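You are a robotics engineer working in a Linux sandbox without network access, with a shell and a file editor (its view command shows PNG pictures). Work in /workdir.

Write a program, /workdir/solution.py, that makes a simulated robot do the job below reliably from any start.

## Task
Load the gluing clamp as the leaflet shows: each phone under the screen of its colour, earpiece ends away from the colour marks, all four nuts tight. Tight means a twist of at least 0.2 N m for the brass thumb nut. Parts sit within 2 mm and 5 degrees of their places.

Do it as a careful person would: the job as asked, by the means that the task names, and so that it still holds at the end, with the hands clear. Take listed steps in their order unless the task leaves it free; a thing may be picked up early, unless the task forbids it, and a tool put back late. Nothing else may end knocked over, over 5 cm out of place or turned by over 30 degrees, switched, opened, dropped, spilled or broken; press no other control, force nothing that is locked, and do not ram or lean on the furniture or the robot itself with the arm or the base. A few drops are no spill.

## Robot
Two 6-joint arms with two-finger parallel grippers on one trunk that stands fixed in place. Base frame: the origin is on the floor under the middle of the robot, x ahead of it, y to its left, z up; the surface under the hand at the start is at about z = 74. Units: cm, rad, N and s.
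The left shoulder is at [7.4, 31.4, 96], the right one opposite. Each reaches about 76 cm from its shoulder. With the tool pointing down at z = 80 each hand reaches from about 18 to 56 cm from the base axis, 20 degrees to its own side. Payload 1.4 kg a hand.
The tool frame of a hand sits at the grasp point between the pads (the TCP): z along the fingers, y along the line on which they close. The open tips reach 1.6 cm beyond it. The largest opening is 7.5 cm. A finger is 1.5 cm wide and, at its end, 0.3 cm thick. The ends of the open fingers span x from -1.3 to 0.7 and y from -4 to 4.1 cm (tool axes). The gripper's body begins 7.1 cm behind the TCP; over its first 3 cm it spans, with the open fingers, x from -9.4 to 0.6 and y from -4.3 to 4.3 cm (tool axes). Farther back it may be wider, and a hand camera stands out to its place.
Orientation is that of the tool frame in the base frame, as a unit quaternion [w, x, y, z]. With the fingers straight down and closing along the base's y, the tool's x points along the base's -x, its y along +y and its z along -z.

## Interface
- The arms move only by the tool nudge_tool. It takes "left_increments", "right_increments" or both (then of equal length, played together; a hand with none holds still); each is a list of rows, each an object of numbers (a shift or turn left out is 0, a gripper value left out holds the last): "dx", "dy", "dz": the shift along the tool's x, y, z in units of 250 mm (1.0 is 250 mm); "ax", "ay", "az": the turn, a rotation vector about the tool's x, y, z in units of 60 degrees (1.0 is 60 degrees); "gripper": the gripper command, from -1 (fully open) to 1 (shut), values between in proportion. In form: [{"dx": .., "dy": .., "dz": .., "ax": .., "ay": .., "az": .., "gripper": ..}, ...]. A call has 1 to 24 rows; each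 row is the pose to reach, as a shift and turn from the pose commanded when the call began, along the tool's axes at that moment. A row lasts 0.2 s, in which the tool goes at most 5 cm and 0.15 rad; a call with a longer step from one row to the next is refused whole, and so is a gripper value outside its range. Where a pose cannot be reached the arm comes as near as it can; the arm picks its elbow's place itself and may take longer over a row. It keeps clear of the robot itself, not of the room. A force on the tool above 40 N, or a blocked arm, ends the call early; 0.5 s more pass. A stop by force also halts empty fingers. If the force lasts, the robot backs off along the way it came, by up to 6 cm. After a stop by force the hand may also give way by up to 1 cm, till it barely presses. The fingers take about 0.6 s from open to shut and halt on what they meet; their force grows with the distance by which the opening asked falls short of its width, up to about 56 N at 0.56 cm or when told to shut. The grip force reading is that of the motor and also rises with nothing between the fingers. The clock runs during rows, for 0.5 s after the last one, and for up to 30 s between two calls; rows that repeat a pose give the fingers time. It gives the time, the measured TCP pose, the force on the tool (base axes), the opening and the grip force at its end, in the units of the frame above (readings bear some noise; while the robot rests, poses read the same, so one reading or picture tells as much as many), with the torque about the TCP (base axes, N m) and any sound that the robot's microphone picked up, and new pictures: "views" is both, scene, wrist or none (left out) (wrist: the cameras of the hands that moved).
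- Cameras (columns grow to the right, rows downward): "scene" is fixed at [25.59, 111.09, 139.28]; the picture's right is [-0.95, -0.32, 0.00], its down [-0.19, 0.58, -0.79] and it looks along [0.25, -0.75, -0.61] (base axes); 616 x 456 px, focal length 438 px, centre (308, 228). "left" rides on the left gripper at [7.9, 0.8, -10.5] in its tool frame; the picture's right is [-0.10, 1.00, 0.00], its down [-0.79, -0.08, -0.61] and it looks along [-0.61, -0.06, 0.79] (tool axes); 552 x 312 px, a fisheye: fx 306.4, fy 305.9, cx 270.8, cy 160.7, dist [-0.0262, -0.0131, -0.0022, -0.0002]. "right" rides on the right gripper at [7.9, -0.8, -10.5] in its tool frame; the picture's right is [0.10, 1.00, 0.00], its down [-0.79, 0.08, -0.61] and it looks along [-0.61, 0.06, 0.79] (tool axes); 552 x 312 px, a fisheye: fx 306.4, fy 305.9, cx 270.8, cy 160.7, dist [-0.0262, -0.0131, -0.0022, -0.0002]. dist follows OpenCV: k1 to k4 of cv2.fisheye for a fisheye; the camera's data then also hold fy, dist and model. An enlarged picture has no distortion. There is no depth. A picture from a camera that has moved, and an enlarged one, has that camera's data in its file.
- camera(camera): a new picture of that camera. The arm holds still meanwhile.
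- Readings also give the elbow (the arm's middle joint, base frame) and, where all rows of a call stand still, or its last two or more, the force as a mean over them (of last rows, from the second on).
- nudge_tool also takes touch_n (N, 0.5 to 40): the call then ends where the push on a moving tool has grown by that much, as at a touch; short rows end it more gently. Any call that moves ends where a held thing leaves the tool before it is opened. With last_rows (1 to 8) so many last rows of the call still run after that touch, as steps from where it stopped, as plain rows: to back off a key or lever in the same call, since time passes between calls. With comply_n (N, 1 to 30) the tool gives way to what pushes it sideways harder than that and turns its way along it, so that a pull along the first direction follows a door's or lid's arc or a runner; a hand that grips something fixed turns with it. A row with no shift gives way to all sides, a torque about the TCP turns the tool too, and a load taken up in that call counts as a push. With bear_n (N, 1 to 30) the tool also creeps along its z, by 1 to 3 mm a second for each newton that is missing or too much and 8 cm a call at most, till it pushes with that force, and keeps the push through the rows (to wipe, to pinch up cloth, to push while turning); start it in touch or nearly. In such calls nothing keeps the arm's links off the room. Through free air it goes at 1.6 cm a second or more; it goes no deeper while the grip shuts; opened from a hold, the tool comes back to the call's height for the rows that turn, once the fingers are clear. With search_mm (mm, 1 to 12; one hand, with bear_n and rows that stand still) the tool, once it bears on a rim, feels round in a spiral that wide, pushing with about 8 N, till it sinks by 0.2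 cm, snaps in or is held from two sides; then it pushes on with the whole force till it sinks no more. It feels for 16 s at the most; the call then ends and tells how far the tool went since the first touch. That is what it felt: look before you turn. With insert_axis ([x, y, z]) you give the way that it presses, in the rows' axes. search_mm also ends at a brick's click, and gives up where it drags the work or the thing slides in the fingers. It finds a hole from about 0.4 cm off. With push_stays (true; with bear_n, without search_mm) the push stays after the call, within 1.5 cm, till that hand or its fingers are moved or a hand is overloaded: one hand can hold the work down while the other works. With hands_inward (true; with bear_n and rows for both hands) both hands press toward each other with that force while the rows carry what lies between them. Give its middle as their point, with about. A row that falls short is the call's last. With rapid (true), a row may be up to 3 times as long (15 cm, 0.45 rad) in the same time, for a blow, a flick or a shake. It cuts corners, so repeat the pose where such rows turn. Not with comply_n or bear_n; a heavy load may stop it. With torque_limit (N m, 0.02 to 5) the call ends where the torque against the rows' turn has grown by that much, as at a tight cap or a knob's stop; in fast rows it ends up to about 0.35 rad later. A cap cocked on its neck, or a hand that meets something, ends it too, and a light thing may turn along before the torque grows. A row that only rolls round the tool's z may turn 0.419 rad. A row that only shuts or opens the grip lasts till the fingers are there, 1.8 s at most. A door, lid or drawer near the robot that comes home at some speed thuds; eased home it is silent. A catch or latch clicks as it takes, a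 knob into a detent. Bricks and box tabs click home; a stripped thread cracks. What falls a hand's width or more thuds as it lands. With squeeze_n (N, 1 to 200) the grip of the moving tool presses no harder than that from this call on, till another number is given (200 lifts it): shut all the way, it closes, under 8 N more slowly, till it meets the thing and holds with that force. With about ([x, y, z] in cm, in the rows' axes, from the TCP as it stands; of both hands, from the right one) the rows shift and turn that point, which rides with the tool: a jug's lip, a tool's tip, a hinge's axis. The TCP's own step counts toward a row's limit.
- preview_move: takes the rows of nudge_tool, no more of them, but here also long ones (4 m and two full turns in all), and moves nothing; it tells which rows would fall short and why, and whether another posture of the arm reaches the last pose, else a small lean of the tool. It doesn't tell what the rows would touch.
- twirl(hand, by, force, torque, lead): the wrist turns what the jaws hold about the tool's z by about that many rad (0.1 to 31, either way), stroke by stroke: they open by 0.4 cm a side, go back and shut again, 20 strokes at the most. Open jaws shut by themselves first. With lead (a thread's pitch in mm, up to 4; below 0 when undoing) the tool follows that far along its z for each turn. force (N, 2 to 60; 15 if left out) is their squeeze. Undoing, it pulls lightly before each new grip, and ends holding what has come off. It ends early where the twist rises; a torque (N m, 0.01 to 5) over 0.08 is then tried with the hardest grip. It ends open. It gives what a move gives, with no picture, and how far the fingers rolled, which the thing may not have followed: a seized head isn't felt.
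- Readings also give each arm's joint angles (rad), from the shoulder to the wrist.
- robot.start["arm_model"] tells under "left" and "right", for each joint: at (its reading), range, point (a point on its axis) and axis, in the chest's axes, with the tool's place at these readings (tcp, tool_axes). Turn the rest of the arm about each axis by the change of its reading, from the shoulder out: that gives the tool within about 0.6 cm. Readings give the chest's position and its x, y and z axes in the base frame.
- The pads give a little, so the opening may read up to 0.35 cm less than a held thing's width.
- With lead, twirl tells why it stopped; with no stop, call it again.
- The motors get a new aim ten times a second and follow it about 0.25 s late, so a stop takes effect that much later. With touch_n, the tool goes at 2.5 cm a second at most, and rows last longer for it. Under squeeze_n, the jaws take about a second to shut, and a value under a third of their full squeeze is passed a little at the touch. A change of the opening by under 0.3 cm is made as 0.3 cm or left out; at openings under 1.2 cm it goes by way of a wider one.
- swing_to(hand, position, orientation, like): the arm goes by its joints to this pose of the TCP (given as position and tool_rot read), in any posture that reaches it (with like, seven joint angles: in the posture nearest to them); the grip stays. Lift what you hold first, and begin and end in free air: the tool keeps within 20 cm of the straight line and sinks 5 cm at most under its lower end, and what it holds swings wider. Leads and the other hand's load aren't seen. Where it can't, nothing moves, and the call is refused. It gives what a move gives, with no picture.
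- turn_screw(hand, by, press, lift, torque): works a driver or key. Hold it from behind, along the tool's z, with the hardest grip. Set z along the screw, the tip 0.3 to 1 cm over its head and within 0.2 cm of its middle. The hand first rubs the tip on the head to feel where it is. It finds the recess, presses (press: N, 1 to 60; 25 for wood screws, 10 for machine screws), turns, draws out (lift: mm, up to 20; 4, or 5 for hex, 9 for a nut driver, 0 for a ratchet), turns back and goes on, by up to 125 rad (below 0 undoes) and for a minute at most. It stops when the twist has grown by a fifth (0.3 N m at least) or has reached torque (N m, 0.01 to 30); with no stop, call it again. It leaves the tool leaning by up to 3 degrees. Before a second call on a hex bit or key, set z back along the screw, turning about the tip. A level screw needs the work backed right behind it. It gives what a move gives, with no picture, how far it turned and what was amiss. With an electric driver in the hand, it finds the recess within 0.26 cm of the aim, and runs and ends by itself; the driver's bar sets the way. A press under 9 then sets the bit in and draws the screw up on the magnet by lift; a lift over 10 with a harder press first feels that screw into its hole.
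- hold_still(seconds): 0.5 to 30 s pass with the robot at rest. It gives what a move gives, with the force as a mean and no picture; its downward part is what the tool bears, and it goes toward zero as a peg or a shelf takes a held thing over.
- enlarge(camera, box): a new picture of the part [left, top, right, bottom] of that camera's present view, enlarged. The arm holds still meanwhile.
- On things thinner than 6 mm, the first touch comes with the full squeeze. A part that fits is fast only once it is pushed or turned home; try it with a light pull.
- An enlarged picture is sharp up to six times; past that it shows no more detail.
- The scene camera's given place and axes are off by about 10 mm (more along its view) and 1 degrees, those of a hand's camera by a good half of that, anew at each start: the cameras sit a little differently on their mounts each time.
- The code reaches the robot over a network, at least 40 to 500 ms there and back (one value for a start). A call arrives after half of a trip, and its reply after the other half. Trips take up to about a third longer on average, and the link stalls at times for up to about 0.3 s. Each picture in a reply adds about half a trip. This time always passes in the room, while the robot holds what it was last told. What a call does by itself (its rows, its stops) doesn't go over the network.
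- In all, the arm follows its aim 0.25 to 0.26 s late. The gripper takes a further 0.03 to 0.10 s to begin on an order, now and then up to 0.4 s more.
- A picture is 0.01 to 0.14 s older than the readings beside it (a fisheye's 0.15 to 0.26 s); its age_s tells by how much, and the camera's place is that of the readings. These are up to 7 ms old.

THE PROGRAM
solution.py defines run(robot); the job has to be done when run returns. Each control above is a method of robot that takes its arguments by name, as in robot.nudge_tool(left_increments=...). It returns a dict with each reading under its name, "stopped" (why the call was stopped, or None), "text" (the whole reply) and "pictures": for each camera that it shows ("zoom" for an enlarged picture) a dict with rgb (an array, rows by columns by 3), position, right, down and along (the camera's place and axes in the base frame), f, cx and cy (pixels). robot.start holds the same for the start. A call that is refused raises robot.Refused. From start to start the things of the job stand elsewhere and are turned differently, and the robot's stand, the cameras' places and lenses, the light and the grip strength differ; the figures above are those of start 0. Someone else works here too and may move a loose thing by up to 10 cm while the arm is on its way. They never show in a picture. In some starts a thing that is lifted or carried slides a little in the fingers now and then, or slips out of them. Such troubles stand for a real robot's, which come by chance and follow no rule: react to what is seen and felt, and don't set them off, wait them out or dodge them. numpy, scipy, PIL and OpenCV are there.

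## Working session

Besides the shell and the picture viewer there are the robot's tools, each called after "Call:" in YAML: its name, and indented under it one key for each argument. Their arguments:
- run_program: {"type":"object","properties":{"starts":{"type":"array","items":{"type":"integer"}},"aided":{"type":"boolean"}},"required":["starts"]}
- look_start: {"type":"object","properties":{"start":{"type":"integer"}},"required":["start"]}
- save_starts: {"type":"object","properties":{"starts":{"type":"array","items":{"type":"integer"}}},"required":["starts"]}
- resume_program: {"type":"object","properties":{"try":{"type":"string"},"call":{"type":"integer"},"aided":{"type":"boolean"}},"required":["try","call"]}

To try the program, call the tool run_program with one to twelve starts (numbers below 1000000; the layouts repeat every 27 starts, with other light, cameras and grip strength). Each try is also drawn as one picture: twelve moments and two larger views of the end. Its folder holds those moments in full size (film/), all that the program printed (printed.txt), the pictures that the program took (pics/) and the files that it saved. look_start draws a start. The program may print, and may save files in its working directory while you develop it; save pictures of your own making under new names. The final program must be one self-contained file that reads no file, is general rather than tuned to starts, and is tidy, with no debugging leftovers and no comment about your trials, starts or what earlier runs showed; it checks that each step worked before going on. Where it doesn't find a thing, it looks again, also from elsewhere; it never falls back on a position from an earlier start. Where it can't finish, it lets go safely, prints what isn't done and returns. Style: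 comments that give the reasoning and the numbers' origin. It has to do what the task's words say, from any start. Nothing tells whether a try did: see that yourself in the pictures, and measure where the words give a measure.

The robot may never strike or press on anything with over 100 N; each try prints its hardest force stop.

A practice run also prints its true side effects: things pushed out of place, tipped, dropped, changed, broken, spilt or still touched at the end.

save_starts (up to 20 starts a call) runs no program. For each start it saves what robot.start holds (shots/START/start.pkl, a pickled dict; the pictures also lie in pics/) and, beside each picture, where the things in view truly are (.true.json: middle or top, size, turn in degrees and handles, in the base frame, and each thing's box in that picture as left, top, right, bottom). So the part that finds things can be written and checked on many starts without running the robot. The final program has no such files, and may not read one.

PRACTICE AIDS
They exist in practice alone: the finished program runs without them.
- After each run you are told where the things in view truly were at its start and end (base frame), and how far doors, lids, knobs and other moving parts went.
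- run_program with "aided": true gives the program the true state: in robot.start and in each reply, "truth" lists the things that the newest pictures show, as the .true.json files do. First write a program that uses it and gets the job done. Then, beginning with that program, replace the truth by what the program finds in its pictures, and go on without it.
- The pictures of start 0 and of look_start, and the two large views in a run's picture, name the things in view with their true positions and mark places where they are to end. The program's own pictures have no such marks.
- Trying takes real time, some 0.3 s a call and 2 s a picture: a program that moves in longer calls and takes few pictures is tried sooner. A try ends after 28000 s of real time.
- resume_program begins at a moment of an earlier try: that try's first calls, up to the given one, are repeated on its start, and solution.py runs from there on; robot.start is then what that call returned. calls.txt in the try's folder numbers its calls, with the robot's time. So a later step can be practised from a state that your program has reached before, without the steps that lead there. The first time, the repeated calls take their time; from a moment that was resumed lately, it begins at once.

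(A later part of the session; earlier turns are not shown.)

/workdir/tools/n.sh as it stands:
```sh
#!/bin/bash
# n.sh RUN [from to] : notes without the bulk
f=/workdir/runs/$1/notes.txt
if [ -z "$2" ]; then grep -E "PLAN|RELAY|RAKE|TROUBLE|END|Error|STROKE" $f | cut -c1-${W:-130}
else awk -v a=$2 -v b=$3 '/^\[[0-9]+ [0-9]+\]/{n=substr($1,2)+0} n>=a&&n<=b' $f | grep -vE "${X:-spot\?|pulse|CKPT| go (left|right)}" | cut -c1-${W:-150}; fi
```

```bash
cd /workdir; for d in runs/027_*; do echo "== $d"; grep -E "TROUBLE|END|Error" $d/notes.txt | cut -c1-170; tail -1 $d/printed.txt | cut -c1-150; done
```

```text
== runs/027_start1
[332 660] TROUBLE the pad does not slide
[1410 2740] END real 5212 cpu 234
The clamp is loaded and all four nuts are tight.
== runs/027_start10
[152 368] TROUBLE the blue phone was not where it had been seen
[163 396] TROUBLE the blue phone was not where it had been seen
[636 1155] TROUBLE the left arm stopped: stopped in row 13 (left hand): the held thing left the tool; the commanded pose is now the measured one
[907 1602] TROUBLE the left arm stopped: ["row 2 (row 2: the arm would meet the robot's body; short by 0.3 cm and 0.017 rad)"]
[980 1726] TROUBLE the nut is not made out in the fingers
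[1343 2501] TROUBLE the fingers miss a nut
[1367 2555] TROUBLE the fingers miss a nut
[1795 3320] END real 6097 cpu 281
The clamp is loaded and all four nuts are tight.
== runs/027_start11
[196 507] TROUBLE the left arm stopped: stopped in row 6 (left hand): the held thing left the tool; the commanded pose is now the measured one
[341 766] TROUBLE the left arm stopped: stopped in row 11 (left hand): the held thing left the tool; the commanded pose is now the measured one
[368 824] TROUBLE the fingers did not get down beside the gold screen
[386 856] TROUBLE the fingers did not get down beside the gold screen
[404 894] TROUBLE the fingers did not get down beside the gold screen
[420 928] TROUBLE the fingers did not get down beside the gold screen
[438 964] TROUBLE the fingers did not get down beside the gold screen
[456 1010] TROUBLE the gold screen does not lie between the fingers as planned
[459 1022] END real 1776 cpu 219
Not done: the gold screen does not lie between the fingers as planned. Not in place: gold screen, pad, pad, pad, platen, platen, platen, bar, bar, nut
== runs/027_start12
[296 543] TROUBLE the fingers missed the white screen
[307 559] TROUBLE the fingers missed the white screen
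[393 694] TROUBLE the fingers missed the blue screen
[415 743] TROUBLE the blue screen does not lie between the fingers as planned
[438 795] TROUBLE the fingers missed the blue screen
[452 815] TROUBLE the fingers missed the blue screen
[466 844] TROUBLE the fingers missed the blue screen
[469 853] END real 1600 cpu 207
Not done: the fingers missed the blue screen. Not in place: gold screen, blue screen, pad, pad, pad, platen, platen, platen, bar, bar, nut, nut, nut, 
== runs/027_start13
[331 618] TROUBLE the pad does not slide
[349 660] TROUBLE the pad does not slide
[366 703] TROUBLE the pad does not slide
[398 768] TROUBLE the left arm stopped: stopped in row 12 (left hand): the held thing left the tool; the commanded pose is now the measured one
[450 844] TROUBLE the left arm stopped: stopped in row 6 (left hand): the held thing left the tool; the commanded pose is now the measured one
[1562 2826] END real 5441 cpu 261
The clamp is loaded and all four nuts are tight.
== runs/027_start2
[896 1527] TROUBLE the left arm stopped: stopped in row 2 (left hand): the force on the tool passed its limit at 58 N (the readings are from after the stop); the commande
[960 1642] TROUBLE the nut does not lie between the fingers as planned
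[1873 3334] END real 6278 cpu 292
The clamp is loaded and all four nuts are tight.
== runs/027_start3
[519 983] TROUBLE the platen does not slide
[526 1004] TROUBLE the platen does not lie between the fingers as planned
[539 1037] TROUBLE the platen does not lie between the fingers as planned
[551 1066] TROUBLE the platen does not lie between the fingers as planned
[562 1095] TROUBLE the platen does not lie between the fingers as planned
[570 1117] TROUBLE the platen does not lie between the fingers as planned
[985 1851] TROUBLE the nut is not made out in the fingers
[1787 3420] END real 6304 cpu 328
The clamp is loaded and all four nuts are tight.
== runs/027_start4
[773 1505] TROUBLE a bar is not found
[839 1665] TROUBLE a bar is not found
[903 1825] TROUBLE a bar is not found
[968 1983] TROUBLE a bar is not found
[1031 2134] TROUBLE a bar is not found
[1095 2291] TROUBLE a bar is not found
[1160 2448] TROUBLE a bar is not found
[1161 2454] END real 3699 cpu 367
Not done: a bar is not found. Not in place: bar, nut, nut, nut, nut; the nuts are not all tight.
== runs/027_start5
[275 586] TROUBLE the pad does not lie between the fingers as planned
[1326 2706] END real 5142 cpu 229
The clamp is loaded and all four nuts are tight.
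== runs/027_start6
[432 764] TROUBLE the pad does not slide
[605 1071] TROUBLE the platen does not slide
[623 1118] TROUBLE the platen does not slide
[641 1166] TROUBLE the platen does not slide
[659 1214] TROUBLE the platen does not slide
[982 1714] TROUBLE the nut is not made out in the fingers
[1257 2287] TROUBLE a nut is not made out on its stud
[1899 3312] END real 6066 cpu 318
The clamp is loaded and all four nuts are tight.
== runs/027_start8
[272 532] TROUBLE the pad does not lie between the fingers as planned
[661 1178] TROUBLE the bed is not made out
[1498 2790] END real 5364 cpu 230
The clamp is loaded and all four nuts are tight.
== runs/027_start9
[351 640] TROUBLE the pad does not slide
[384 722] TROUBLE the pad does not slide
[420 803] TROUBLE no hold is found for the pad
[452 855] TROUBLE no hold is found for the pad
[488 915] TROUBLE no hold is found for the pad
[500 937] TROUBLE no hold is found for the pad
[512 959] TROUBLE no hold is found for the pad
[515 967] END real 1621 cpu 200
Not done: no hold is found for the pad. Not in place: pad, platen, platen, platen, bar, bar, nut, nut, nut, nut; the nuts are not all tight.
```

```bash
cd /workdir; ls runs/027_start8 | grep -v ck_; for s in 8 13 6 10 1; do echo "== $s"; grep -E "CHECK (pad|platen)|INSPECT (pad|platen)" runs/027_start$s/notes.txt | cut -c1-120 | awk '{ if ($3=="CHECK") print; else printf "%s %s %s %s | ", $1,$4,$9$10,$11 } END {print ""}' ; done
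```

```text
calls.txt
film
film.png
log.pkl
notes.txt
pics
printed.txt
seen.pkl
solution.py
== 8
[322 605] CHECK pad [ 0.09 -0.03  0.00  0.01 -0.01  0.15]
[359 664] CHECK pad [ 0.01  0.03  0.00 -0.00 -0.07  0.38]
[425 760] CHECK pad [ 0.12  0.08  0.01 -0.02  0.00  0.21]
[428 pad [-0.01-0.02 0.00 | [428 pad [-0.05-0.04 -0.00 | [428 pad [0.00 0.01 | [463 816] CHECK platen [-0.03 -0.00 -0.01  0.03 -0.00 -0.16]
[496 875] CHECK platen [-0.05 -0.02 -0.01  0.00  0.05  0.11]
[551 969] CHECK platen [ 0.10  0.01 -0.01  0.02 -0.01  0.01]
[554 platen [-0.08-0.00 0.00 | [554 platen [-0.030.01 -0.00 | [554 platen [0.00 -0.05 | [645 platen [-0.050.01 -0.00 | [645 platen [-0.02-0.02 0.00 | [645 platen [0.00 -0.04 | [674 platen [-0.08-0.01 -0.00 | [674 platen [-0.03-0.01 -0.00 | [674 platen [0.01 -0.05 | [791 platen [-0.07-0.01 -0.00 | [791 platen [-0.03-0.02 0.00 | [791 platen [0.01 -0.04 | 
== 13
[273 505] CHECK pad [ 0.09  0.03  0.00  0.00 -0.08  0.12]
[300 545] CHECK pad [ 0.07  0.06  0.00 -0.00 -0.01  0.01]
[335 pad [0.06 0.02 | [335 pad [-0.03-0.00 0.00 | [353 pad [0.06 0.02 | [353 pad [-0.03-0.02 0.00 | [370 pad [0.05 0.02 | [370 pad [-0.03-0.00 0.00 | [407 pad [0.06 0.02 | [407 pad [-0.03-0.03 -0.00 | [434 818] CHECK pad [ 0.03 -0.05  0.00 -0.00 -0.03 -0.21]
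[437 pad [0.07 0.02 | [437 pad [-0.03-0.01 0.00 | [437 pad [0.03 -0.04 | [459 pad [0.06 0.02 | [459 pad [-0.03-0.00 0.00 | [459 pad [0.03 -0.04 | [488 901] CHECK platen [-0.08  0.04 -0.02  0.04  0.05  0.06]
[529 965] CHECK platen [-0.01 -0.01 -0.01  0.01 -0.05 -0.10]
[584 1054] CHECK platen [ 0.01  0.01 -0.01  0.00 -0.05  0.11]
[587 platen [-0.12-0.01 0.00 | [587 platen [-0.11-0.02 -0.00 | [587 platen [-0.13-0.01 -0.00 | [700 platen [-0.13-0.02 0.00 | [700 platen [-0.07-0.04 -0.00 | [700 platen [-0.14-0.03 -0.00 | [825 platen [0.06 -0.02 | [825 platen [-0.050.00 -0.00 | [825 platen [-0.14-0.02 -0.00 | 
== 6
[377 670] CHECK pad [ 0.04 -0.15  0.01  0.01 -0.09  0.15]
[381 674] CHECK pad [ 0.03 -0.14  0.00 -0.00 -0.00  0.06]
[415 720] CHECK pad [ 0.04  0.00  0.00  0.00 -0.06  0.05]
[436 pad [-0.02-0.01 -0.00 | [436 pad [-0.04-0.02 -0.00 | [478 846] CHECK pad [-0.02 -0.01  0.00 -0.00 -0.01 -0.23]
[481 pad [-0.00-0.01 -0.00 | [481 pad [-0.04-0.03 -0.00 | [481 pad [0.02 -0.07 | [530 934] CHECK platen [ 0.00  0.03 -0.01  0.02 -0.02 -0.33]
[586 1023] CHECK platen [ 0.00  0.01 -0.01  0.02  0.04 -0.18]
[610 platen [-0.08-0.02 0.00 | [610 pad [0.02 -0.07 | [610 platen [-0.140.03 0.00 | [628 platen [-0.08-0.01 0.00 | [628 pad [0.02 -0.07 | [628 platen [-0.110.03 0.00 | [646 platen [-0.07-0.01 0.00 | [646 pad [0.02 -0.07 | [646 platen [-0.130.02 0.00 | [664 platen [-0.08-0.02 0.00 | [664 pad [0.02 -0.07 | [664 platen [-0.090.02 -0.00 | [746 1362] CHECK platen [ 0.23 -0.12 -0.01 -0.00  0.06  0.04]
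[750 1366] CHECK platen [ 0.21 -0.11 -0.00  0.00  0.08 -0.03]
[775 1400] CHECK platen [-0.01 -0.04 -0.01 -0.01  0.05  0.06]
[778 platen [-0.070.00 0.00 | [778 platen [-0.10-0.06 -0.00 | [778 platen [-0.120.03 0.00 | [870 platen [-0.00-0.03 0.00 | [870 platen [-0.02-0.09 -0.00 | [870 platen [-0.130.02 -0.00 | [993 platen [0.05 -0.05 | [993 platen [-0.02-0.08 -0.00 | [993 platen [-0.010.01 -0.00 | [1025 platen [0.05 -0.04 | [1025 platen [-0.01-0.08 -0.00 | [1025 platen [-0.160.04 0.00 | 
== 10
[405 774] CHECK pad [ 0.02  0.06  0.00  0.01 -0.04  0.02]
[432 818] CHECK pad [ 0.11 -0.01  0.01 -0.01 -0.04  0.05]
[473 888] CHECK pad [ 0.10 -0.03 -0.00 -0.00  0.06  0.04]
[476 pad [-0.01-0.03 0.00 | [476 pad [0.18 0.05 | [476 pad [-0.05-0.07 -0.00 | [502 934] CHECK platen [ 0.04  0.00 -0.00  0.04 -0.06 -0.04]
[547 1005] CHECK platen [ 0.04 -0.04 -0.02  0.01  0.06  0.10]
[646 1170] CHECK platen [ 0.30 -0.29 -0.01  0.00  0.05  0.14]
[672 1204] CHECK platen [ 0.05 -0.01 -0.01 -0.02 -0.02  0.11]
[675 platen [-0.06-0.01 -0.00 | [675 platen [-0.190.01 0.00 | [675 platen [-0.08-0.05 -0.00 | [855 platen [-0.04-0.03 0.00 | [855 platen [-0.17-0.02 -0.00 | [855 platen [-0.08-0.10 -0.00 | [912 platen [-0.04-0.05 0.00 | [912 platen [-0.16-0.01 0.00 | [912 platen [-0.07-0.08 -0.00 | [995 platen [-0.05-0.05 -0.00 | [995 platen [0.02 -0.00 | [995 platen [-0.08-0.10 -0.00 | [1106 platen [-0.03-0.05 -0.00 | [1106 platen [0.06 -0.02 | [1106 platen [-0.11-0.07 -0.00 | 
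== 1
[291 574] CHECK pad [-0.01 -0.01  0.00  0.00 -0.02 -0.03]
[315 616] CHECK pad [ 0.13 -0.03  0.01 -0.01 -0.07 -0.09]
[336 pad [-0.010.05 -0.00 | [336 pad [-0.02-0.02 -0.00 | [373 744] CHECK pad [ 0.04 -0.09  0.00 -0.01 -0.07 -0.11]
[376 pad [-0.010.05 -0.00 | [376 pad [-0.00-0.04 -0.00 | [376 pad [-0.02-0.02 -0.00 | [413 806] CHECK platen [-0.04 -0.03 -0.01  0.02  0.03  0.16]
[487 924] CHECK platen [-0.02  0.04 -0.02  0.00  0.05 -0.08]
[541 1017] CHECK platen [ 0.04  0.04 -0.01 -0.00  0.03 -0.13]
[544 platen [-0.020.01 0.00 | [544 platen [-0.05-0.11 0.00 | [544 platen [-0.01-0.02 -0.00 | [627 platen [0.070.00 0.00 | [627 platen [-0.04-0.10 -0.00 | [627 platen [-0.01-0.02 -0.00 | [775 platen [-0.010.01 0.00 | [775 platen [-0.09-0.12 -0.00 | [775 platen [-0.02-0.02 -0.00 | 
```

```bash
cd /workdir && cat > tmp/truth27.py <<'E'
# start: bed, platens (white,gold,blue), pads
TR={1:((46.7,15.0),[(46.6,23.3),(46.7,15.0),(46.8,6.6)],[(46.7,23.4),(46.8,14.9),(46.8,6.5)]),
2:((56.7,20.0),[(56.7,28.4),(56.8,19.9),(56.7,11.7)],[(56.8,28.3),(56.8,20.0),(56.7,11.6)]),
3:((51.7,20.0),[(51.7,28.4),(51.7,20.0),(51.6,11.6)],[None,(51.7,20.0),(51.8,11.5)]),
4:((56.7,20.0),[(56.7,28.4),(56.7,20.0),(56.7,11.6)],[(56.8,28.4),(56.8,20.0),(56.7,11.5)]),
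5:((46.7,15.0),[(46.7,23.4),(46.6,15.1),(46.7,6.7)],[(46.7,23.4),None,(46.6,6.6)]),
6:((56.65,14.97),[(56.7,23.4),(56.7,15.0),(56.7,6.5)],[(56.7,23.2),(56.8,15.0),(56.7,6.6)]),
8:((56.7,25.0),[(56.6,33.4),(56.7,24.9),(56.9,16.6)],[(56.7,33.3),(56.8,25.0),(56.8,16.7)]),
10:((51.7,25.0),[(51.7,33.4),(51.8,25.0),(51.8,16.5)],[(51.7,33.5),None,(51.8,16.6)]),
13:((56.7,25.0),[(56.5,33.5),(56.7,24.9),(56.7,16.6)],[None,(56.8,25.0),(56.7,16.6)])}
E
cat > tmp/acc.py <<'E'
import re,numpy as np
exec(open('tmp/truth27.py').read())
num=lambda s:[float(x) for x in re.findall(r'-?\d+\.\d+',s)]
rows={'pad':[],'platen':[]}
for s,(bed,pl,pa) in TR.items():
    got={}
    for l in open(f'runs/027_start{s}/notes.txt'):
        b=l.split('] ',1)[-1]
        if b.startswith('PLAN'): v=num(b); kind=b.split()[1]; k=int(round(1-v[4]/8.4)); tilt=v[9]; along=v[6]
        if b.startswith('miss'): m=num(b)
        if b.startswith('  free'): fr=num(b)[2:]
        if b.startswith('CHECK') and kind in rows: got[kind,k]=(tilt,along,m[:3],fr[:3],num(b)[:2],l.split()[0][1:])
    for (kind,k),g in got.items():
        t=(pl if kind=='platen' else pa)[k]
        if t: rows[kind].append([s,k,int(g[5]),g[0],g[1],*g[2],*g[3],*g[4],t[0]-bed[0],t[1]-bed[1]-8.4*(1-k)])
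np.set_printoptions(precision=2,suppress=True,linewidth=200)
for kind,r in rows.items():
    r=np.array(r); print(kind,'start k call tilt along | held uvw | free uvw | check uv | truth uv')
    if kind=='platen': print('\n'.join('%2d %d %4d %2.0f %4.1f |%5.2f %5.2f %5.2f |%5.2f %5.2f %5.2f |%5.2f %5.2f |%5.2f %5.2f'%tuple(x) for x in r))
    for name,c in (('held',5),('free',8),('check',11),('zero',None)):
        e=r[:,13:15]-(r[:,c:c+2] if c else 0); print('  truth-',name,e.mean(0),e.std(0))
E
python3 tmp/acc.py; grep -m1 -A12 '"gluing' shots/8/pics/000_scene.true.json | tr -d ' \n' | cut -c1-200
```

```text
pad start k call tilt along | held uvw | free uvw | check uv | truth uv
  truth- held [ 0.05 -0.03] [0.05 0.07]
  truth- free [ 0.02 -0.01] [0.05 0.04]
  truth- check [ 0.01 -0.01] [0.05 0.04]
  truth- zero [ 0.05 -0.02] [0.06 0.07]
platen start k call tilt along | held uvw | free uvw | check uv | truth uv
 1 0  413 23 -1.4 |-0.02 -0.03  0.03 |-0.03 -0.03 -0.02 |-0.04 -0.03 |-0.10 -0.10
 1 1  487  0 -1.1 |-0.02  0.03 -0.01 |-0.02  0.04 -0.02 |-0.02  0.04 | 0.00  0.00
 1 2  541  8  1.4 | 0.06  0.03  0.06 | 0.05  0.04 -0.03 | 0.04  0.04 | 0.10  0.00
 2 0  496 34 -0.7 |-0.05  0.06 -0.02 |-0.04  0.06 -0.02 |-0.04  0.06 | 0.00 -0.00
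 2 1  555  8 -1.4 | 0.03 -0.05  0.03 | 0.02 -0.04 -0.05 |-0.01 -0.04 | 0.10 -0.10
 2 2  615 16 -1.1 |-0.01  0.00 -0.01 |-0.01  0.02 -0.04 |-0.03  0.02 | 0.00  0.10
 3 0  426 29  1.0 |-0.02 -0.01 -0.04 |-0.02 -0.01 -0.04 |-0.04  0.01 | 0.00 -0.00
 3 1  488  0 -1.1 | 0.02  0.01 -0.02 | 0.02  0.00 -0.07 |-0.00  0.01 | 0.00  0.00
 3 2  625 39  3.8 |-0.05  0.03  0.04 |-0.05  0.04 -0.04 |-0.08  0.04 |-0.10  0.00
 4 0  484 34 -0.7 | 0.00 -0.01 -0.01 |-0.01 -0.01 -0.02 |-0.00 -0.00 | 0.00 -0.00
 4 1  550  8 -1.4 | 0.05 -0.02 -0.04 | 0.06 -0.02 -0.04 | 0.05 -0.01 | 0.00  0.00
 4 2  611 16 -1.1 | 0.01 -0.03  0.02 | 0.01 -0.03 -0.03 |-0.00 -0.03 | 0.00  0.00
 5 0  385 29 -1.0 | 0.02  0.02 -0.00 | 0.04  0.02 -0.01 | 0.02  0.02 | 0.00 -0.00
 5 1  429  0  1.1 |-0.05  0.04 -0.02 |-0.04  0.04 -0.02 |-0.05  0.04 |-0.10  0.10
 5 2  477  8  1.4 |-0.00  0.05 -0.01 |-0.00  0.05 -0.03 |-0.02  0.05 | 0.00  0.10
 6 0  530  8 -1.9 | 0.02  0.02  0.06 | 0.03  0.02 -0.04 | 0.00  0.03 | 0.05  0.03
 6 1  586 16 -1.1 | 0.01  0.01 -0.02 | 0.03  0.01 -0.04 | 0.00  0.01 | 0.05  0.03
 6 2  775 23  1.4 | 0.01 -0.05 -0.02 | 0.02 -0.04 -0.04 |-0.01 -0.04 | 0.05 -0.07
 8 0  463 29 -1.0 |-0.03 -0.00 -0.01 |-0.02 -0.00 -0.01 |-0.03 -0.00 |-0.10 -0.00
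 8 1  496  8 -1.9 | 0.04 -0.03  0.00 |-0.03 -0.03 -0.05 |-0.05 -0.02 | 0.00 -0.10
 8 2  551 16 -1.1 | 0.03  0.02  0.04 | 0.10  0.01 -0.02 | 0.10  0.01 | 0.20  0.00
10 0  502 16 -1.1 | 0.03  0.01  0.01 | 0.04  0.00 -0.01 | 0.04  0.00 | 0.00 -0.00
10 1  547 29 -2.0 | 0.01 -0.04  0.01 | 0.05 -0.04 -0.03 | 0.04 -0.04 | 0.10  0.00
10 2  672 23  1.4 | 0.03 -0.03  0.02 | 0.05 -0.01 -0.01 | 0.05 -0.01 | 0.10 -0.10
13 0  488 23 -1.4 |-0.04  0.03 -0.03 |-0.06  0.03 -0.03 |-0.08  0.04 |-0.20  0.10
13 1  529 39 -2.3 | 0.02 -0.01  0.01 | 0.02 -0.00 -0.02 |-0.01 -0.01 | 0.00 -0.10
13 2  584 16  1.1 | 0.04 -0.00 -0.00 | 0.03  0.01 -0.03 | 0.01  0.01 | 0.00  0.00
  truth- held [ 0.   -0.01] [0.06 0.05]
  truth- free [-0.   -0.01] [0.05 0.05]
  truth- check [ 0.01 -0.01] [0.05 0.05]
  truth- zero [ 0.01 -0.  ] [0.08 0.06]
{"time_s":0.0,"things":[{"name":"gluingclampbed","centre":[56.7,25.0,77.6],"size":[29.0,16.5,6.4],"yaw":-90.0,"tilt":0,"foot_top_z":[74.4,80.8],"box":[201,167,326,265]},{"name":"openwhitephone","centr
```

```bash
cd /workdir && tools/n.sh 027_start4 | tail -14 | head -8; grep -n "CHECK bar" runs/027_start4/notes.txt | cut -c1-120; W=130 X='spot\?|pulse|CKPT| go (left|right)|hop|  held|stock' tools/n.sh 027_start4 695 712 | tail -28
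```

```text
[485 939] RELAY right platen [ 65.15 -10.29  74.66] to [41.71 -0.32 76.10] 0.75 hold [-2.18  0.00  0.78] 34.00
[507 983] PLAN platen [41.71 -0.39 76.13] to [0.00 0.00 2.52] hold [-1.40  0.00  1.00] 8.00 roll 0.37
[551 1055] RELAY right platen [ 51.97 -19.70  74.90] to [41.71 -0.32 76.10] 0.75 hold [-1.15  0.00  1.00] 0.00
[578 1108] PLAN platen [41.89 -0.29 76.19] to [ 0.00 -8.40  2.52] hold [-1.15  0.00  0.97] 16.00 roll 0.13
[614 1171] PLAN bar [43.74 20.75 75.11] to [-3.60  0.00  3.52] hold [-2.65  0.00  0.87] 16.00 roll 0.16
[645 1223] PLAN bar [39.34 20.87 75.22] to [3.60 0.00 3.52] hold [-2.43  0.00  0.82] 23.00 roll 5.77
[773 1505] TROUBLE a bar is not found
[839 1665] TROUBLE a bar is not found
1168:[644 1220] CHECK bar [-0.08  0.08  0.08  0.29  0.09  0.06]
1254:[694 1315] CHECK bar [-0.01  0.27  0.35  0.66  0.71  0.06]
[695 1318] direct cost inf
[697 1322]   spot bar 0.76 0.62 0.59 129 [-0.78  1.92  0.26  0.00  0.06  0.01]
[699 1326]   spot bar 0.90 0.43 1.00 232 [ 0.62 -1.94 -1.25  0.00 -0.03 -0.01]
  bar [52.65 20.80 79.07] 91 t2 n1 v0.14 -
  bar [52.65 20.80 79.07] 91 t2 n2 v0.23 -
  bar [52.65 20.80 79.07] 91 t2 n2 v0.23 - 
  bar [60.16 20.38 78.96] 91 t1 n1 v0.11 -
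  bar [52.65 20.80 79.07] 91 t2 n2 v0.23 - 
  bar [60.16 20.38 78.96] 91 t1 n1 v0.11 - 
  bar [52.96 18.97 77.80] 91 t1 n1 v0.09 -
  bar [52.65 20.80 79.07] 91 t2 n2 v0.23 - 
  bar [60.16 20.38 78.96] 91 t1 n1 v0.11 - 
  bar [52.96 18.97 77.80] 91 t1 n1 v0.09 -
[710 1354] far bar 4.11 5.60
[710 1354] direct cost inf
```

```bash
cd /workdir; ls; wc -l src/*; ls runs | tail -5; ls runs/027* | head -30
```

```text
__pycache__
dev
pics
runs
shots
solution.py
src
src_bak_024
start0
tmp
tools
   151 src/10_geom.py
   224 src/20_shapes.py
   248 src/30_vision.py
    60 src/40_kin.py
   339 src/50_arm.py
   355 src/60_bench.py
   357 src/70_hands.py
   174 src/80_nuts.py
   291 src/90_job.py
  2199 total
027_start4
027_start5
027_start6
027_start8
027_start9
runs/027_start1:
calls.txt
ck_1000.pkl
ck_102.pkl
ck_1075.pkl
ck_132.pkl
ck_134.pkl
ck_176.pkl
ck_202.pkl
ck_221.pkl
ck_263.pkl
ck_265.pkl
ck_292.pkl
ck_316.pkl
ck_320.pkl
ck_334.pkl
ck_336.pkl
ck_348.pkl
ck_374.pkl
ck_376.pkl
ck_414.pkl
ck_434.pkl
ck_488.pkl
ck_49.pkl
ck_509.pkl
ck_542.pkl
ck_544.pkl
ck_584.pkl
ck_625.pkl
ck_627.pkl
```

```bash
cd /workdir; cat src/70_hands*
```

```text
# ---------------------------------------------------------------- moving the parts

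SQUEEZE = {'phone': 20, 'screen': 12, 'pad': 6, 'platen': 20, 'bar': 50, 'nut': 20}
CLOSE_UP = (115, 0, 427, 312)  # the square of the fisheye's picture round the fingers
TILTS = np.array([0, 8, 16, 23, 29, 34, 39]) * DEG  # beyond these the camera sees a flat part almost edge on
STEEP_TILTS = np.r_[TILTS, 43 * DEG, 47 * DEG]  # at 53 degrees it would be as low as the fingertips


def cost_of(way):
    return way[0]


def pinch(depth, along, yaw, tilt):
    """The tool's pose in a part's frame, with the tips that far under its top face and ahead of its middle."""
    return shift(z=-depth) @ turn(z=yaw) @ shift(along) @ tool_axes(0, tilt) @ shift(*-TIP)


def nut_pinch(depth, yaw, tilt):
    """The pads reach 1.3 cm ahead of the tips when upright, and less the more they tilt.

    Tilted back, as for a nut that has tipped over, the hand swings about the middle of the nut's rim.
    """
    ahead = max(tilt, 0)
    return flat(0, 0, -0.45, yaw) @ turn(y=ahead - tilt) @ pinch(depth - 0.45, -0.55 + 0.6 * ahead, 0, ahead)


@lru_cache
def pinches(shape):
    """Ways to hold a part across its width, each with a cost, cheapest first."""
    if shape is NUT:
        ways = [((tilt / 0.7) ** 2, nut_pinch(1.1, yaw, tilt))
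                for tilt in np.r_[STEEP_TILTS, np.arange(-60, 0, 10) * DEG] for yaw in np.arange(0, 360, 15) * DEG]
    elif shape is BAR:
        # Tilted, and held toward its far end, a bar shows the hole in that end between the fingers.
        ways = [(((tilt - 0.28) / 0.15) ** 2 + ((along - 3) / 2) ** 2, pinch(0.9, along, yaw, tilt))
                for tilt in TILTS[2:5] for along in range(1, 5) for yaw in (0, np.pi)]
    else:
        # A hold a little short of the middle lets the camera see both ends.
        ways = [((tilt / 0.5) ** 2 + ((along + 1.3 - tilt) / 2.4) ** 2, pinch(shape.thick, along, yaw, tilt))
                for tilt in TILTS for along in np.arange(-4.3, 1.8, 0.5) for yaw in (0, np.pi)]
    return sorted(ways, key=cost_of)


@lru_cache
def shoves(shape):
    """Ways to push a part over the mat: the fingertips' way, and the part's pose after each cm, in its frame.

    The part slides along the force, and turns by the force's moment over the square of its friction's
    mean lever. Within 0.4 rad of a side's normal the fingers do not slip.
    """
    (a, b), ways = shape.half, []
    spots = [((a, 1), (1, 0)), ((a, 0), (1, 0)), ((a - 1.2, b), (0, 1)), ((a - 3, b), (0, 1)), ((0, b), (0, 1))]
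    for point, normal in {(tuple(np.multiply(p, s)), tuple(np.multiply(n, s))) for p, n in spots for s in CORNERS}:
        point, normal = np.r_[point, 0], np.r_[normal, 0]
        for aside in (-0.4, 0, 0.4):
            force = -rot((0, 0, aside)) @ normal
            spin = np.cross(point, force) / (0.65 * norm(shape.half)) ** 2
            step = flat(*np.r_[force, spin[2]] / norm(force + np.cross(spin, point)))
            poses = [np.linalg.matrix_power(step, n) for n in (0, *range(11))]
            ways.append(([point + 1.6 * normal] + [apply(T, point + 0.25 * normal) for T in poses[1:]], poses))
    return ways


def span(shape):
    """The opening to go round a part: little for the wide ones, for there is little room beside the studs."""
    return 2 * shape.half[1] + {NUT: 2.4, BAR: 1.6}.get(shape, 0.9)


class Hands(Bench):
    """Picks parts up and lays them down."""

    def __init__(self, robot):
        super().__init__(robot)
        self.load = None  # the arm, the thing in its hand and where that lay
        self.attempt, self.failed = None, []  # the tool's pose in the step at hand, and in those that went wrong

    def pose_cost(self, arm, T, opening, obstacles):
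        """How awkward a tool pose is; infinite where it is out of reach or runs into something."""
        slack = arm.slack(arm.solve(lifted(T, 1)))
        room = min(obstacles.room(T, opening), arm.headroom(T, opening)) if slack > 0 else -1
        if room < -0.15:
            return np.inf
        # Poses like those that failed are shunned, so that the same failure is not met for ever.
        shunned = sum(np.exp(-norm(gap(T, other) / np.repeat((1.5, 0.25), 3)) ** 2) for other in self.failed)
        return 3 * ramp(room, 0.7, -0.15) ** 2 + 1.5 * ramp(slack, 0.3, 0) ** 2 + 2 * shunned

    def endings(self, arm, shape, goal, hold):
        """Poses that serve as well as the goal, each with a cost."""
        if shape is NUT:
            # Let go on the mat with a lean of up to 0.5 rad, a nut falls upright; the hand then tilts back less.
            hand = hold @ turn(y=np.pi)
            lean = max(0, -np.arcsin(hand[2, 0]) - 0.55)
            upright = flat(*goal[:3, 3], arm.bearing(goal[:3, 3]))
            return [(abs(by) / 2 + lean, upright @ turn(z=by) @ turn(y=-lean) @ turn(z=-heading(hand)))
                    for by in (0, -0.7, 0.7, -1.4, 1.4) if not lean or goal[2, 3] < self.level + 5]
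        # A bar's holes take the studs' tips even when it is rolled, which gains 0.45 cm of reach a degree.
        rolls = np.arange(-10, 11) * DEG if shape is BAR else [0]
        mouth = shift(z=-0.75)
        return [((roll / 0.06) ** 2, goal @ turn(z=yaw) @ mouth @ turn(x=roll) @ inv(mouth))
                for yaw in np.arange(0, 2 * np.pi, shape.period) for roll in sorted(rolls, key=abs)]

    def best_hold(self, arm, thing, start, goal):
        """The cheapest (cost, hold, end pose) to take a thing from a pose, or from anywhere, to another; or None."""
        shape, obstacles, best = thing.shape, self.obstacles(thing), (np.inf,)
        for cost, hold in pinches(shape):
            if cost > best[0]:
                break
            if start is not None:
                ground = max(apply(start, shape.solids[0].vertices)[:, 2].min() - 0.5 * (shape is NUT), self.level - 0.1)
                if apply(start @ hold, fingertips(span(shape)))[:, 2].min() < ground - 0.3:
                    continue
                cost += self.pose_cost(arm, start @ hold, span(shape), obstacles)
            for extra, T in self.endings(arm, shape, goal, hold):
                if cost + extra < best[0]:
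                    total = cost + extra + self.pose_cost(arm, T @ hold, span(shape), obstacles)
                    best = min(best, (total, hold, T), key=cost_of)
        return best if best[0] < np.inf else None

    def approach(self, arm, thing, hold):
        """Looks at a thing from over the hold. False where it lies too differently for the plan."""
        planned, back = thing.T, min(1, thing.shape.half[0] / 6)
        self.travel(arm, arm.within_reach(lifted(planned @ hold @ shift(back, 0, -1.5), 3)), opening=span(thing.shape))
        picture = arm.look()
        if not self.spot(picture, thing, 13):
            self.lose(thing)
            raise Trouble(f'the {thing.shape.name} was not where it had been seen')
        d = gap(planned, thing.T)
        return norm(d[:3]) < 1.2 and norm(d[3:]) < (0.25 if thing.shape is NUT else 0.12)

    def pick(self, arm, thing, hold):
        shape, back, self.attempt = thing.shape, inv(hold), thing.T @ hold

        def look():
            before = thing.T
            if not self.spot(arm.look(CLOSE_UP), thing, 1.5) or abs(gap(before, thing.T)[5]) > 0.2:
                raise Trouble(f'the {shape.name} does not lie between the fingers as planned')
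            return (arm.T @ back - thing.T)[2, 3]
        arm.line_up(back, thing.T, shape.thick + 1.0, 0.4)
        look()
        arm.line_up(back, thing.T, shape.thick + 1.0, 0.12)
        # Beside a stand or a nut, the mat does not stop the tips at the right depth.
        aloft = apply(thing.T @ hold, TIP)[2] > self.level + 0.65
        arm.lower((arm.T @ back - thing.T)[2, 3] - 0.2 * aloft)
        height = look()
        for _ in range(3):
            if height > 0.3 * shape.thick:
                arm.lower_further(height)
                height = look()
        note('before grip', slope(hold) / DEG, gap(thing.T @ hold, arm.T))  # dev
        if height > 0.65 * shape.thick:
            raise Trouble(f'the fingers did not get down beside the {shape.name}')
        arm.relax()
        arm.grip(0, SQUEEZE[shape.kind])
        note('gripped', arm.opening, arm.reply[arm.side + '_grip_force'], gap(thing.T @ hold, arm.T))  # dev
        if not self.holds(arm, shape):
            raise Trouble(f'the fingers missed the {shape.name}')
        self.load, thing.held = (arm, thing, thing.T), inv(arm.T) @ thing.T
        thing.held[1, 3] = 0
        self.withdraw(arm, 2.5)
        self.spot_held(arm, arm.look(CLOSE_UP), thing, 0.3)

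    @staticmethod
    def holds(arm, shape):
        """The opening reads up to 0.35 cm less than a held thing's width, and foam gives more."""
        return -(0.9 if shape is PAD else 0.45) < arm.opening - 2 * shape.half[1] < 0.2

    def spot_held(self, arm, picture, thing, reach=0.1):
        """Refreshes the pose in the hand: a part may slide along the fingers or tip between them."""
        if not self.holds(arm, thing.shape):
            raise Trouble(f'the {thing.shape.name} has left the fingers')
        shape = make_pad(arm.opening + 0.03) if thing.shape is PAD else thing.shape
        thing.T, trust = arm.T @ thing.held, (0.3, 0.3, 0.05, 0.03)
        seen = picture.sight(shape, thing.T, reach, trust)
        # A bar's long edges fit wherever it has slid to.
        if seen.share < 0.75 or shape is BAR:
            pivot = shift(apply(inv(thing.held), TIP)[0])
            guesses = [thing.T @ pivot @ turn(y=tip) @ inv(pivot) @ shift(u, 0, w)
                       for u in (-1.2, -0.6, -0.25, 0, 0.25, 0.6, 1.2)
                       for w, tip in ((0, 0), (-0.4, 0), (0, -0.25), (0, -0.1), (0, 0.1), (0, 0.25))[:1 if seen.share > 0.75 else 6]]
            other = max((picture.sight(shape, T, 0.3, trust) for T in guesses), key=lambda s: s.share)
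            seen = other if other.share > seen.share + 0.05 else seen
        note('  held', seen.share, seen.colour, seen.count, gap(thing.T, seen.T), np.sqrt(np.diag(seen.spread))[:3])  # dev
        shown(picture, thing.shape, seen)  # dev
        if seen.share < 0.5:
            raise Trouble(f'the {shape.name} is not made out in the fingers')
        thing.T, thing.held = seen.T, inv(arm.T) @ seen.T

    def carry(self, arm, thing, goal):
        """As low as clears everything, and by a lane before the bed, so that a slip does no harm."""
        held = thing.held
        start, obstacles = arm.T @ held, self.obstacles(thing)
        (_, a, _), (_, b, _) = (apply(inv(self.bed.T), T[:3, 3]) for T in (start, goal))
        lane = []
        if thing.shape not in (BAR, NUT) and abs(b) < 16 < abs(a):
            lane = [apply(self.bed.T, (u, v, 0))[:2] for u, v in ((-14, np.sign(a) * 21), (-14, b / 2), (-5, 0.7 * b))]
        for z in max(start[2, 3], goal[2, 3] + 2.3) + np.array([0, 1.5, 3, 4.5, 6, 7.5]):
            stops = [lifted(start, z - start[2, 3])] + [pose((*p, z), goal[:3, :3]) for p in lane + [goal[:2, 3]]]
            stops = [arm.within_reach(T @ inv(held)) for T in stops + [lifted(goal, 2.3)]]
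            way = [arm.true(q) for q in arm.rows_through(stops, 1.5)]
            if all(thing.shape.solids[0].clearance(apply(inv(T @ held), obstacles.points)).min() > 0.9
                   and obstacles.room(T, round(arm.opening, 1)) > 0.1 for T in way):
                break
        note('carry at', z)  # dev
        try:
            arm.go(*stops)
        finally:
            thing.T = arm.T @ held

    def release(self, arm, thing):
        arm.grip(span(thing.shape))
        self.load = None

    @staticmethod
    def withdraw(arm, height=4):
        arm.go(arm.within_reach(lifted(arm.T, height)), speed=1.5)

    def set_down(self, arm, thing, goal):
        """Lays the held thing down where a few millimetres do not matter."""
        self.carry(arm, thing, goal)
        self.spot_held(arm, arm.look(CLOSE_UP), thing)
        arm.line_up(thing.held, goal, 1.0, 0.2)
        arm.lower((arm.T @ thing.held - goal)[2, 3] + 0.15)
        arm.relax()
        thing.T = arm.T @ thing.held
        self.release(arm, thing)
        self.spot(arm.look(CLOSE_UP), thing, 1.5)
        note('set down', gap(goal, thing.T) * [1, 1, 1, 57, 57, 57])  # dev
        self.withdraw(arm)

    def miss(self, arm, thing, end):
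        """How far the held thing is from a pose in the bed's frame; both are measured in one picture."""
        picture = arm.look(CLOSE_UP)
        self.spot_held(arm, picture, thing)
        if not (self.spot_bed(picture) or self.spot_bed(arm.look())):
            raise Trouble('the bed is not made out')
        miss = gap(end, inv(self.bed.T) @ thing.T)
        note('miss', miss * [1, 1, 1, 57, 57, 57])  # dev
        return miss

    def hover(self, arm, thing, end, miss):
        """Lines the held thing up over its place; returns its height over it."""
        for _ in range(3):
            if not arm.line_up(thing.held, self.bed.T @ end, 1.0, 0.05):
                break
            miss = self.miss(arm, thing, end)
        return miss[2]

    def lay(self, arm, thing, end):
        """Lands a flat part, anew till it is within the play of its nest."""
        miss = self.miss(arm, thing, end)
        if thing.shape.kind == 'screen':
            # Tips that stand out under a screen meet the phone's rim first; it drops the rest.
            end = lifted(end, max(0, -apply(inv(thing.held), TIP)[2] - thing.shape.thick))
        for attempt in range(7):
            arm.lower(self.hover(arm, thing, end, miss))
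            miss = self.miss(arm, thing, end)
            if miss[2] > 0.1 and norm(miss[:2]) < 0.2:
                arm.lower_further(0.4)
                miss = self.miss(arm, thing, end)
            arm.relax()
            if miss[2] < 0.3 and norm(miss[:2]) < 0.08 + 0.012 * attempt and abs(miss[5]) < 0.02:
                return
        raise Trouble(f'the {thing.shape.name} does not land in its place')

    def work_down(self, arm, thing, end, height, depth):
        """Lowers a bar or a nut to that depth under the studs' tips, with a wiggle wherever it hangs."""
        idle = 0
        while idle < 2:
            before, step = arm.T, min(max(height, 0) + 0.9, height + depth)
            arm.lower(step)
            if (before - arm.T)[2, 3] < step - 0.3 or idle:
                arm.wiggle(0.9 + 0.7 * idle if thing.shape is BAR else 0.6 + 0.3 * idle)
            miss = self.miss(arm, thing, end)
            # One end of a bar may hang while the other goes down; 0.01 rad of its slope is noise.
            last, height = height, miss[2] + (thing.shape is BAR) * STUD_V * max(0, abs(miss[3]) - 0.01)
            if norm(miss[:2]) > 0.9:
                break
            if height < 0.3 - depth:
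                return height
            idle = idle + 1 if height > min(last, 0) - 0.3 else 0
        self.withdraw(arm, 1 - miss[2])

    def thread(self, arm, thing, end, seat):
        """Brings a bar or a nut from the studs' tips at `end` down to its seat."""
        depth = (end - seat)[2, 3]
        # The distance from the camera is the least sure, so the studs are felt for to either side of it.
        # A bar's far hole looks 0.2 cm nearer than it is.
        steps = np.array([0, 1, -1, 0, 2, -2, 1, -1])
        for offset in 0.25 * steps - 0.2 if thing.shape is BAR else 0.35 * steps[:6]:
            ahead = unit((inv(self.bed.T) @ arm.T)[:3, 0] * (-1, -1, 0))
            aim = shift(*offset * ahead) @ end
            height = self.hover(arm, thing, aim, self.miss(arm, thing, aim))
            height = self.work_down(arm, thing, end, height, min(depth, 1.7))
            if height is not None and thing.shape is BAR:
                height = self.work_down(arm, thing, end, height, depth - 0.15)
            if height is not None:
                return arm.relax()
        raise Trouble(f'the {thing.shape.name} does not go onto its studs')

    def put(self, arm, thing, end, seat):
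        """Lands the held thing at `end`, from where it goes to its seat; both are in the bed's frame."""
        self.carry(arm, thing, self.bed.T @ end)
        self.attempt = self.bed.T @ end @ inv(thing.held)
        if thing.shape in (BAR, NUT):
            self.thread(arm, thing, end, seat)
        else:
            self.lay(arm, thing, end)
        self.release(arm, thing)
        thing.T = self.bed.T @ like(thing.shape, seat, end)
        self.check(arm.look(CLOSE_UP), thing, seat)
        self.withdraw(arm)

    def check(self, picture, thing, seat):
        """Enters a thing as in place or not, as the picture shows it."""
        shape, thing.seat = thing.shape, None
        seen = self.spot(picture, thing, 1.5)
        if not (seen and self.spot_bed(picture)):
            return False
        place = like(shape, inv(self.bed.T) @ thing.T, seat)
        if shape in (BAR, NUT):
            # The studs hold it in place, if only it is down on them.
            side, height, angle = 0.5, 0.35, 0.06 if shape is BAR else 0.15
        else:
            # A nest or a phone's lips leave 0.05 cm of play; the rest may use 0.15 of the 0.2 allowed.
            side, height, angle = 0.15 if shape in (PAD, PLATEN) else 0.11, 0.13, 0.035
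            # Seen at a slant, height and distance trade off; a thing that lies flat settles that.
            guess = self.bed.T @ flat(*place[:2, 3], seat[2, 3], heading(place))
            level = picture.sight(shape, guess, 0.3, LEVEL, self.over(thing))
            note('  free', seen.share, level.share, gap(seat, place) * [1, 1, 1, 57, 57, 57])  # dev
            if level.share > seen.share - 0.06:
                place = inv(self.bed.T) @ level.T
        miss = gap(seat, place)
        note('CHECK', shape.name, miss * [1, 1, 1, 57, 57, 57])  # dev
        if norm(miss[:2]) < side and miss[2] < height and norm(miss[3:]) < angle:
            thing.seat = place
        return thing.seat is not None

    def push(self, arm, thing, way, end):
        """Pushes a thing to `end` with the shut fingertips; the way and the end are in its frame."""
        planned, self.attempt = thing.T, thing.T @ way[0]
        self.travel(arm, arm.within_reach(lifted(planned @ pose(UP, way[0][:3, :3]), 3.5)), opening=7.5)
        # From here the thing's height is known in this posture's own errors.
        self.spot(arm.look(), thing, 1.5)
        start = flat(*thing.T[:3, 3], heading(thing.T))
        arm.grip(0, SQUEEZE['pad'])
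        arm.go(arm.within_reach(lifted(start @ way[0], 3)))
        arm.line_up(inv(way[0]), start, 1.3, 0.2)
        arm.lower((arm.T - start @ way[0])[2, 3] - 0.15)
        note('pressing', arm.reply[arm.side + '_ft_force'], gap(start @ way[0], arm.T))  # dev
        thing.T = start @ end
        aims, _ = arm.lead([arm.solve(start @ T) for T in way[1:]])
        arm.play(np.repeat(aims + aims[-1:], 2, axis=0))
        note('dragged', arm.reply[arm.side + '_ft_force'], gap(start @ way[-1], arm.T))  # dev
        arm.go(start @ way[-2], lifted(start @ way[-2], 3), speed=1.5)
        note('predicted', gap(start, thing.T) * [1, 1, 1, 57, 57, 57])  # dev
```

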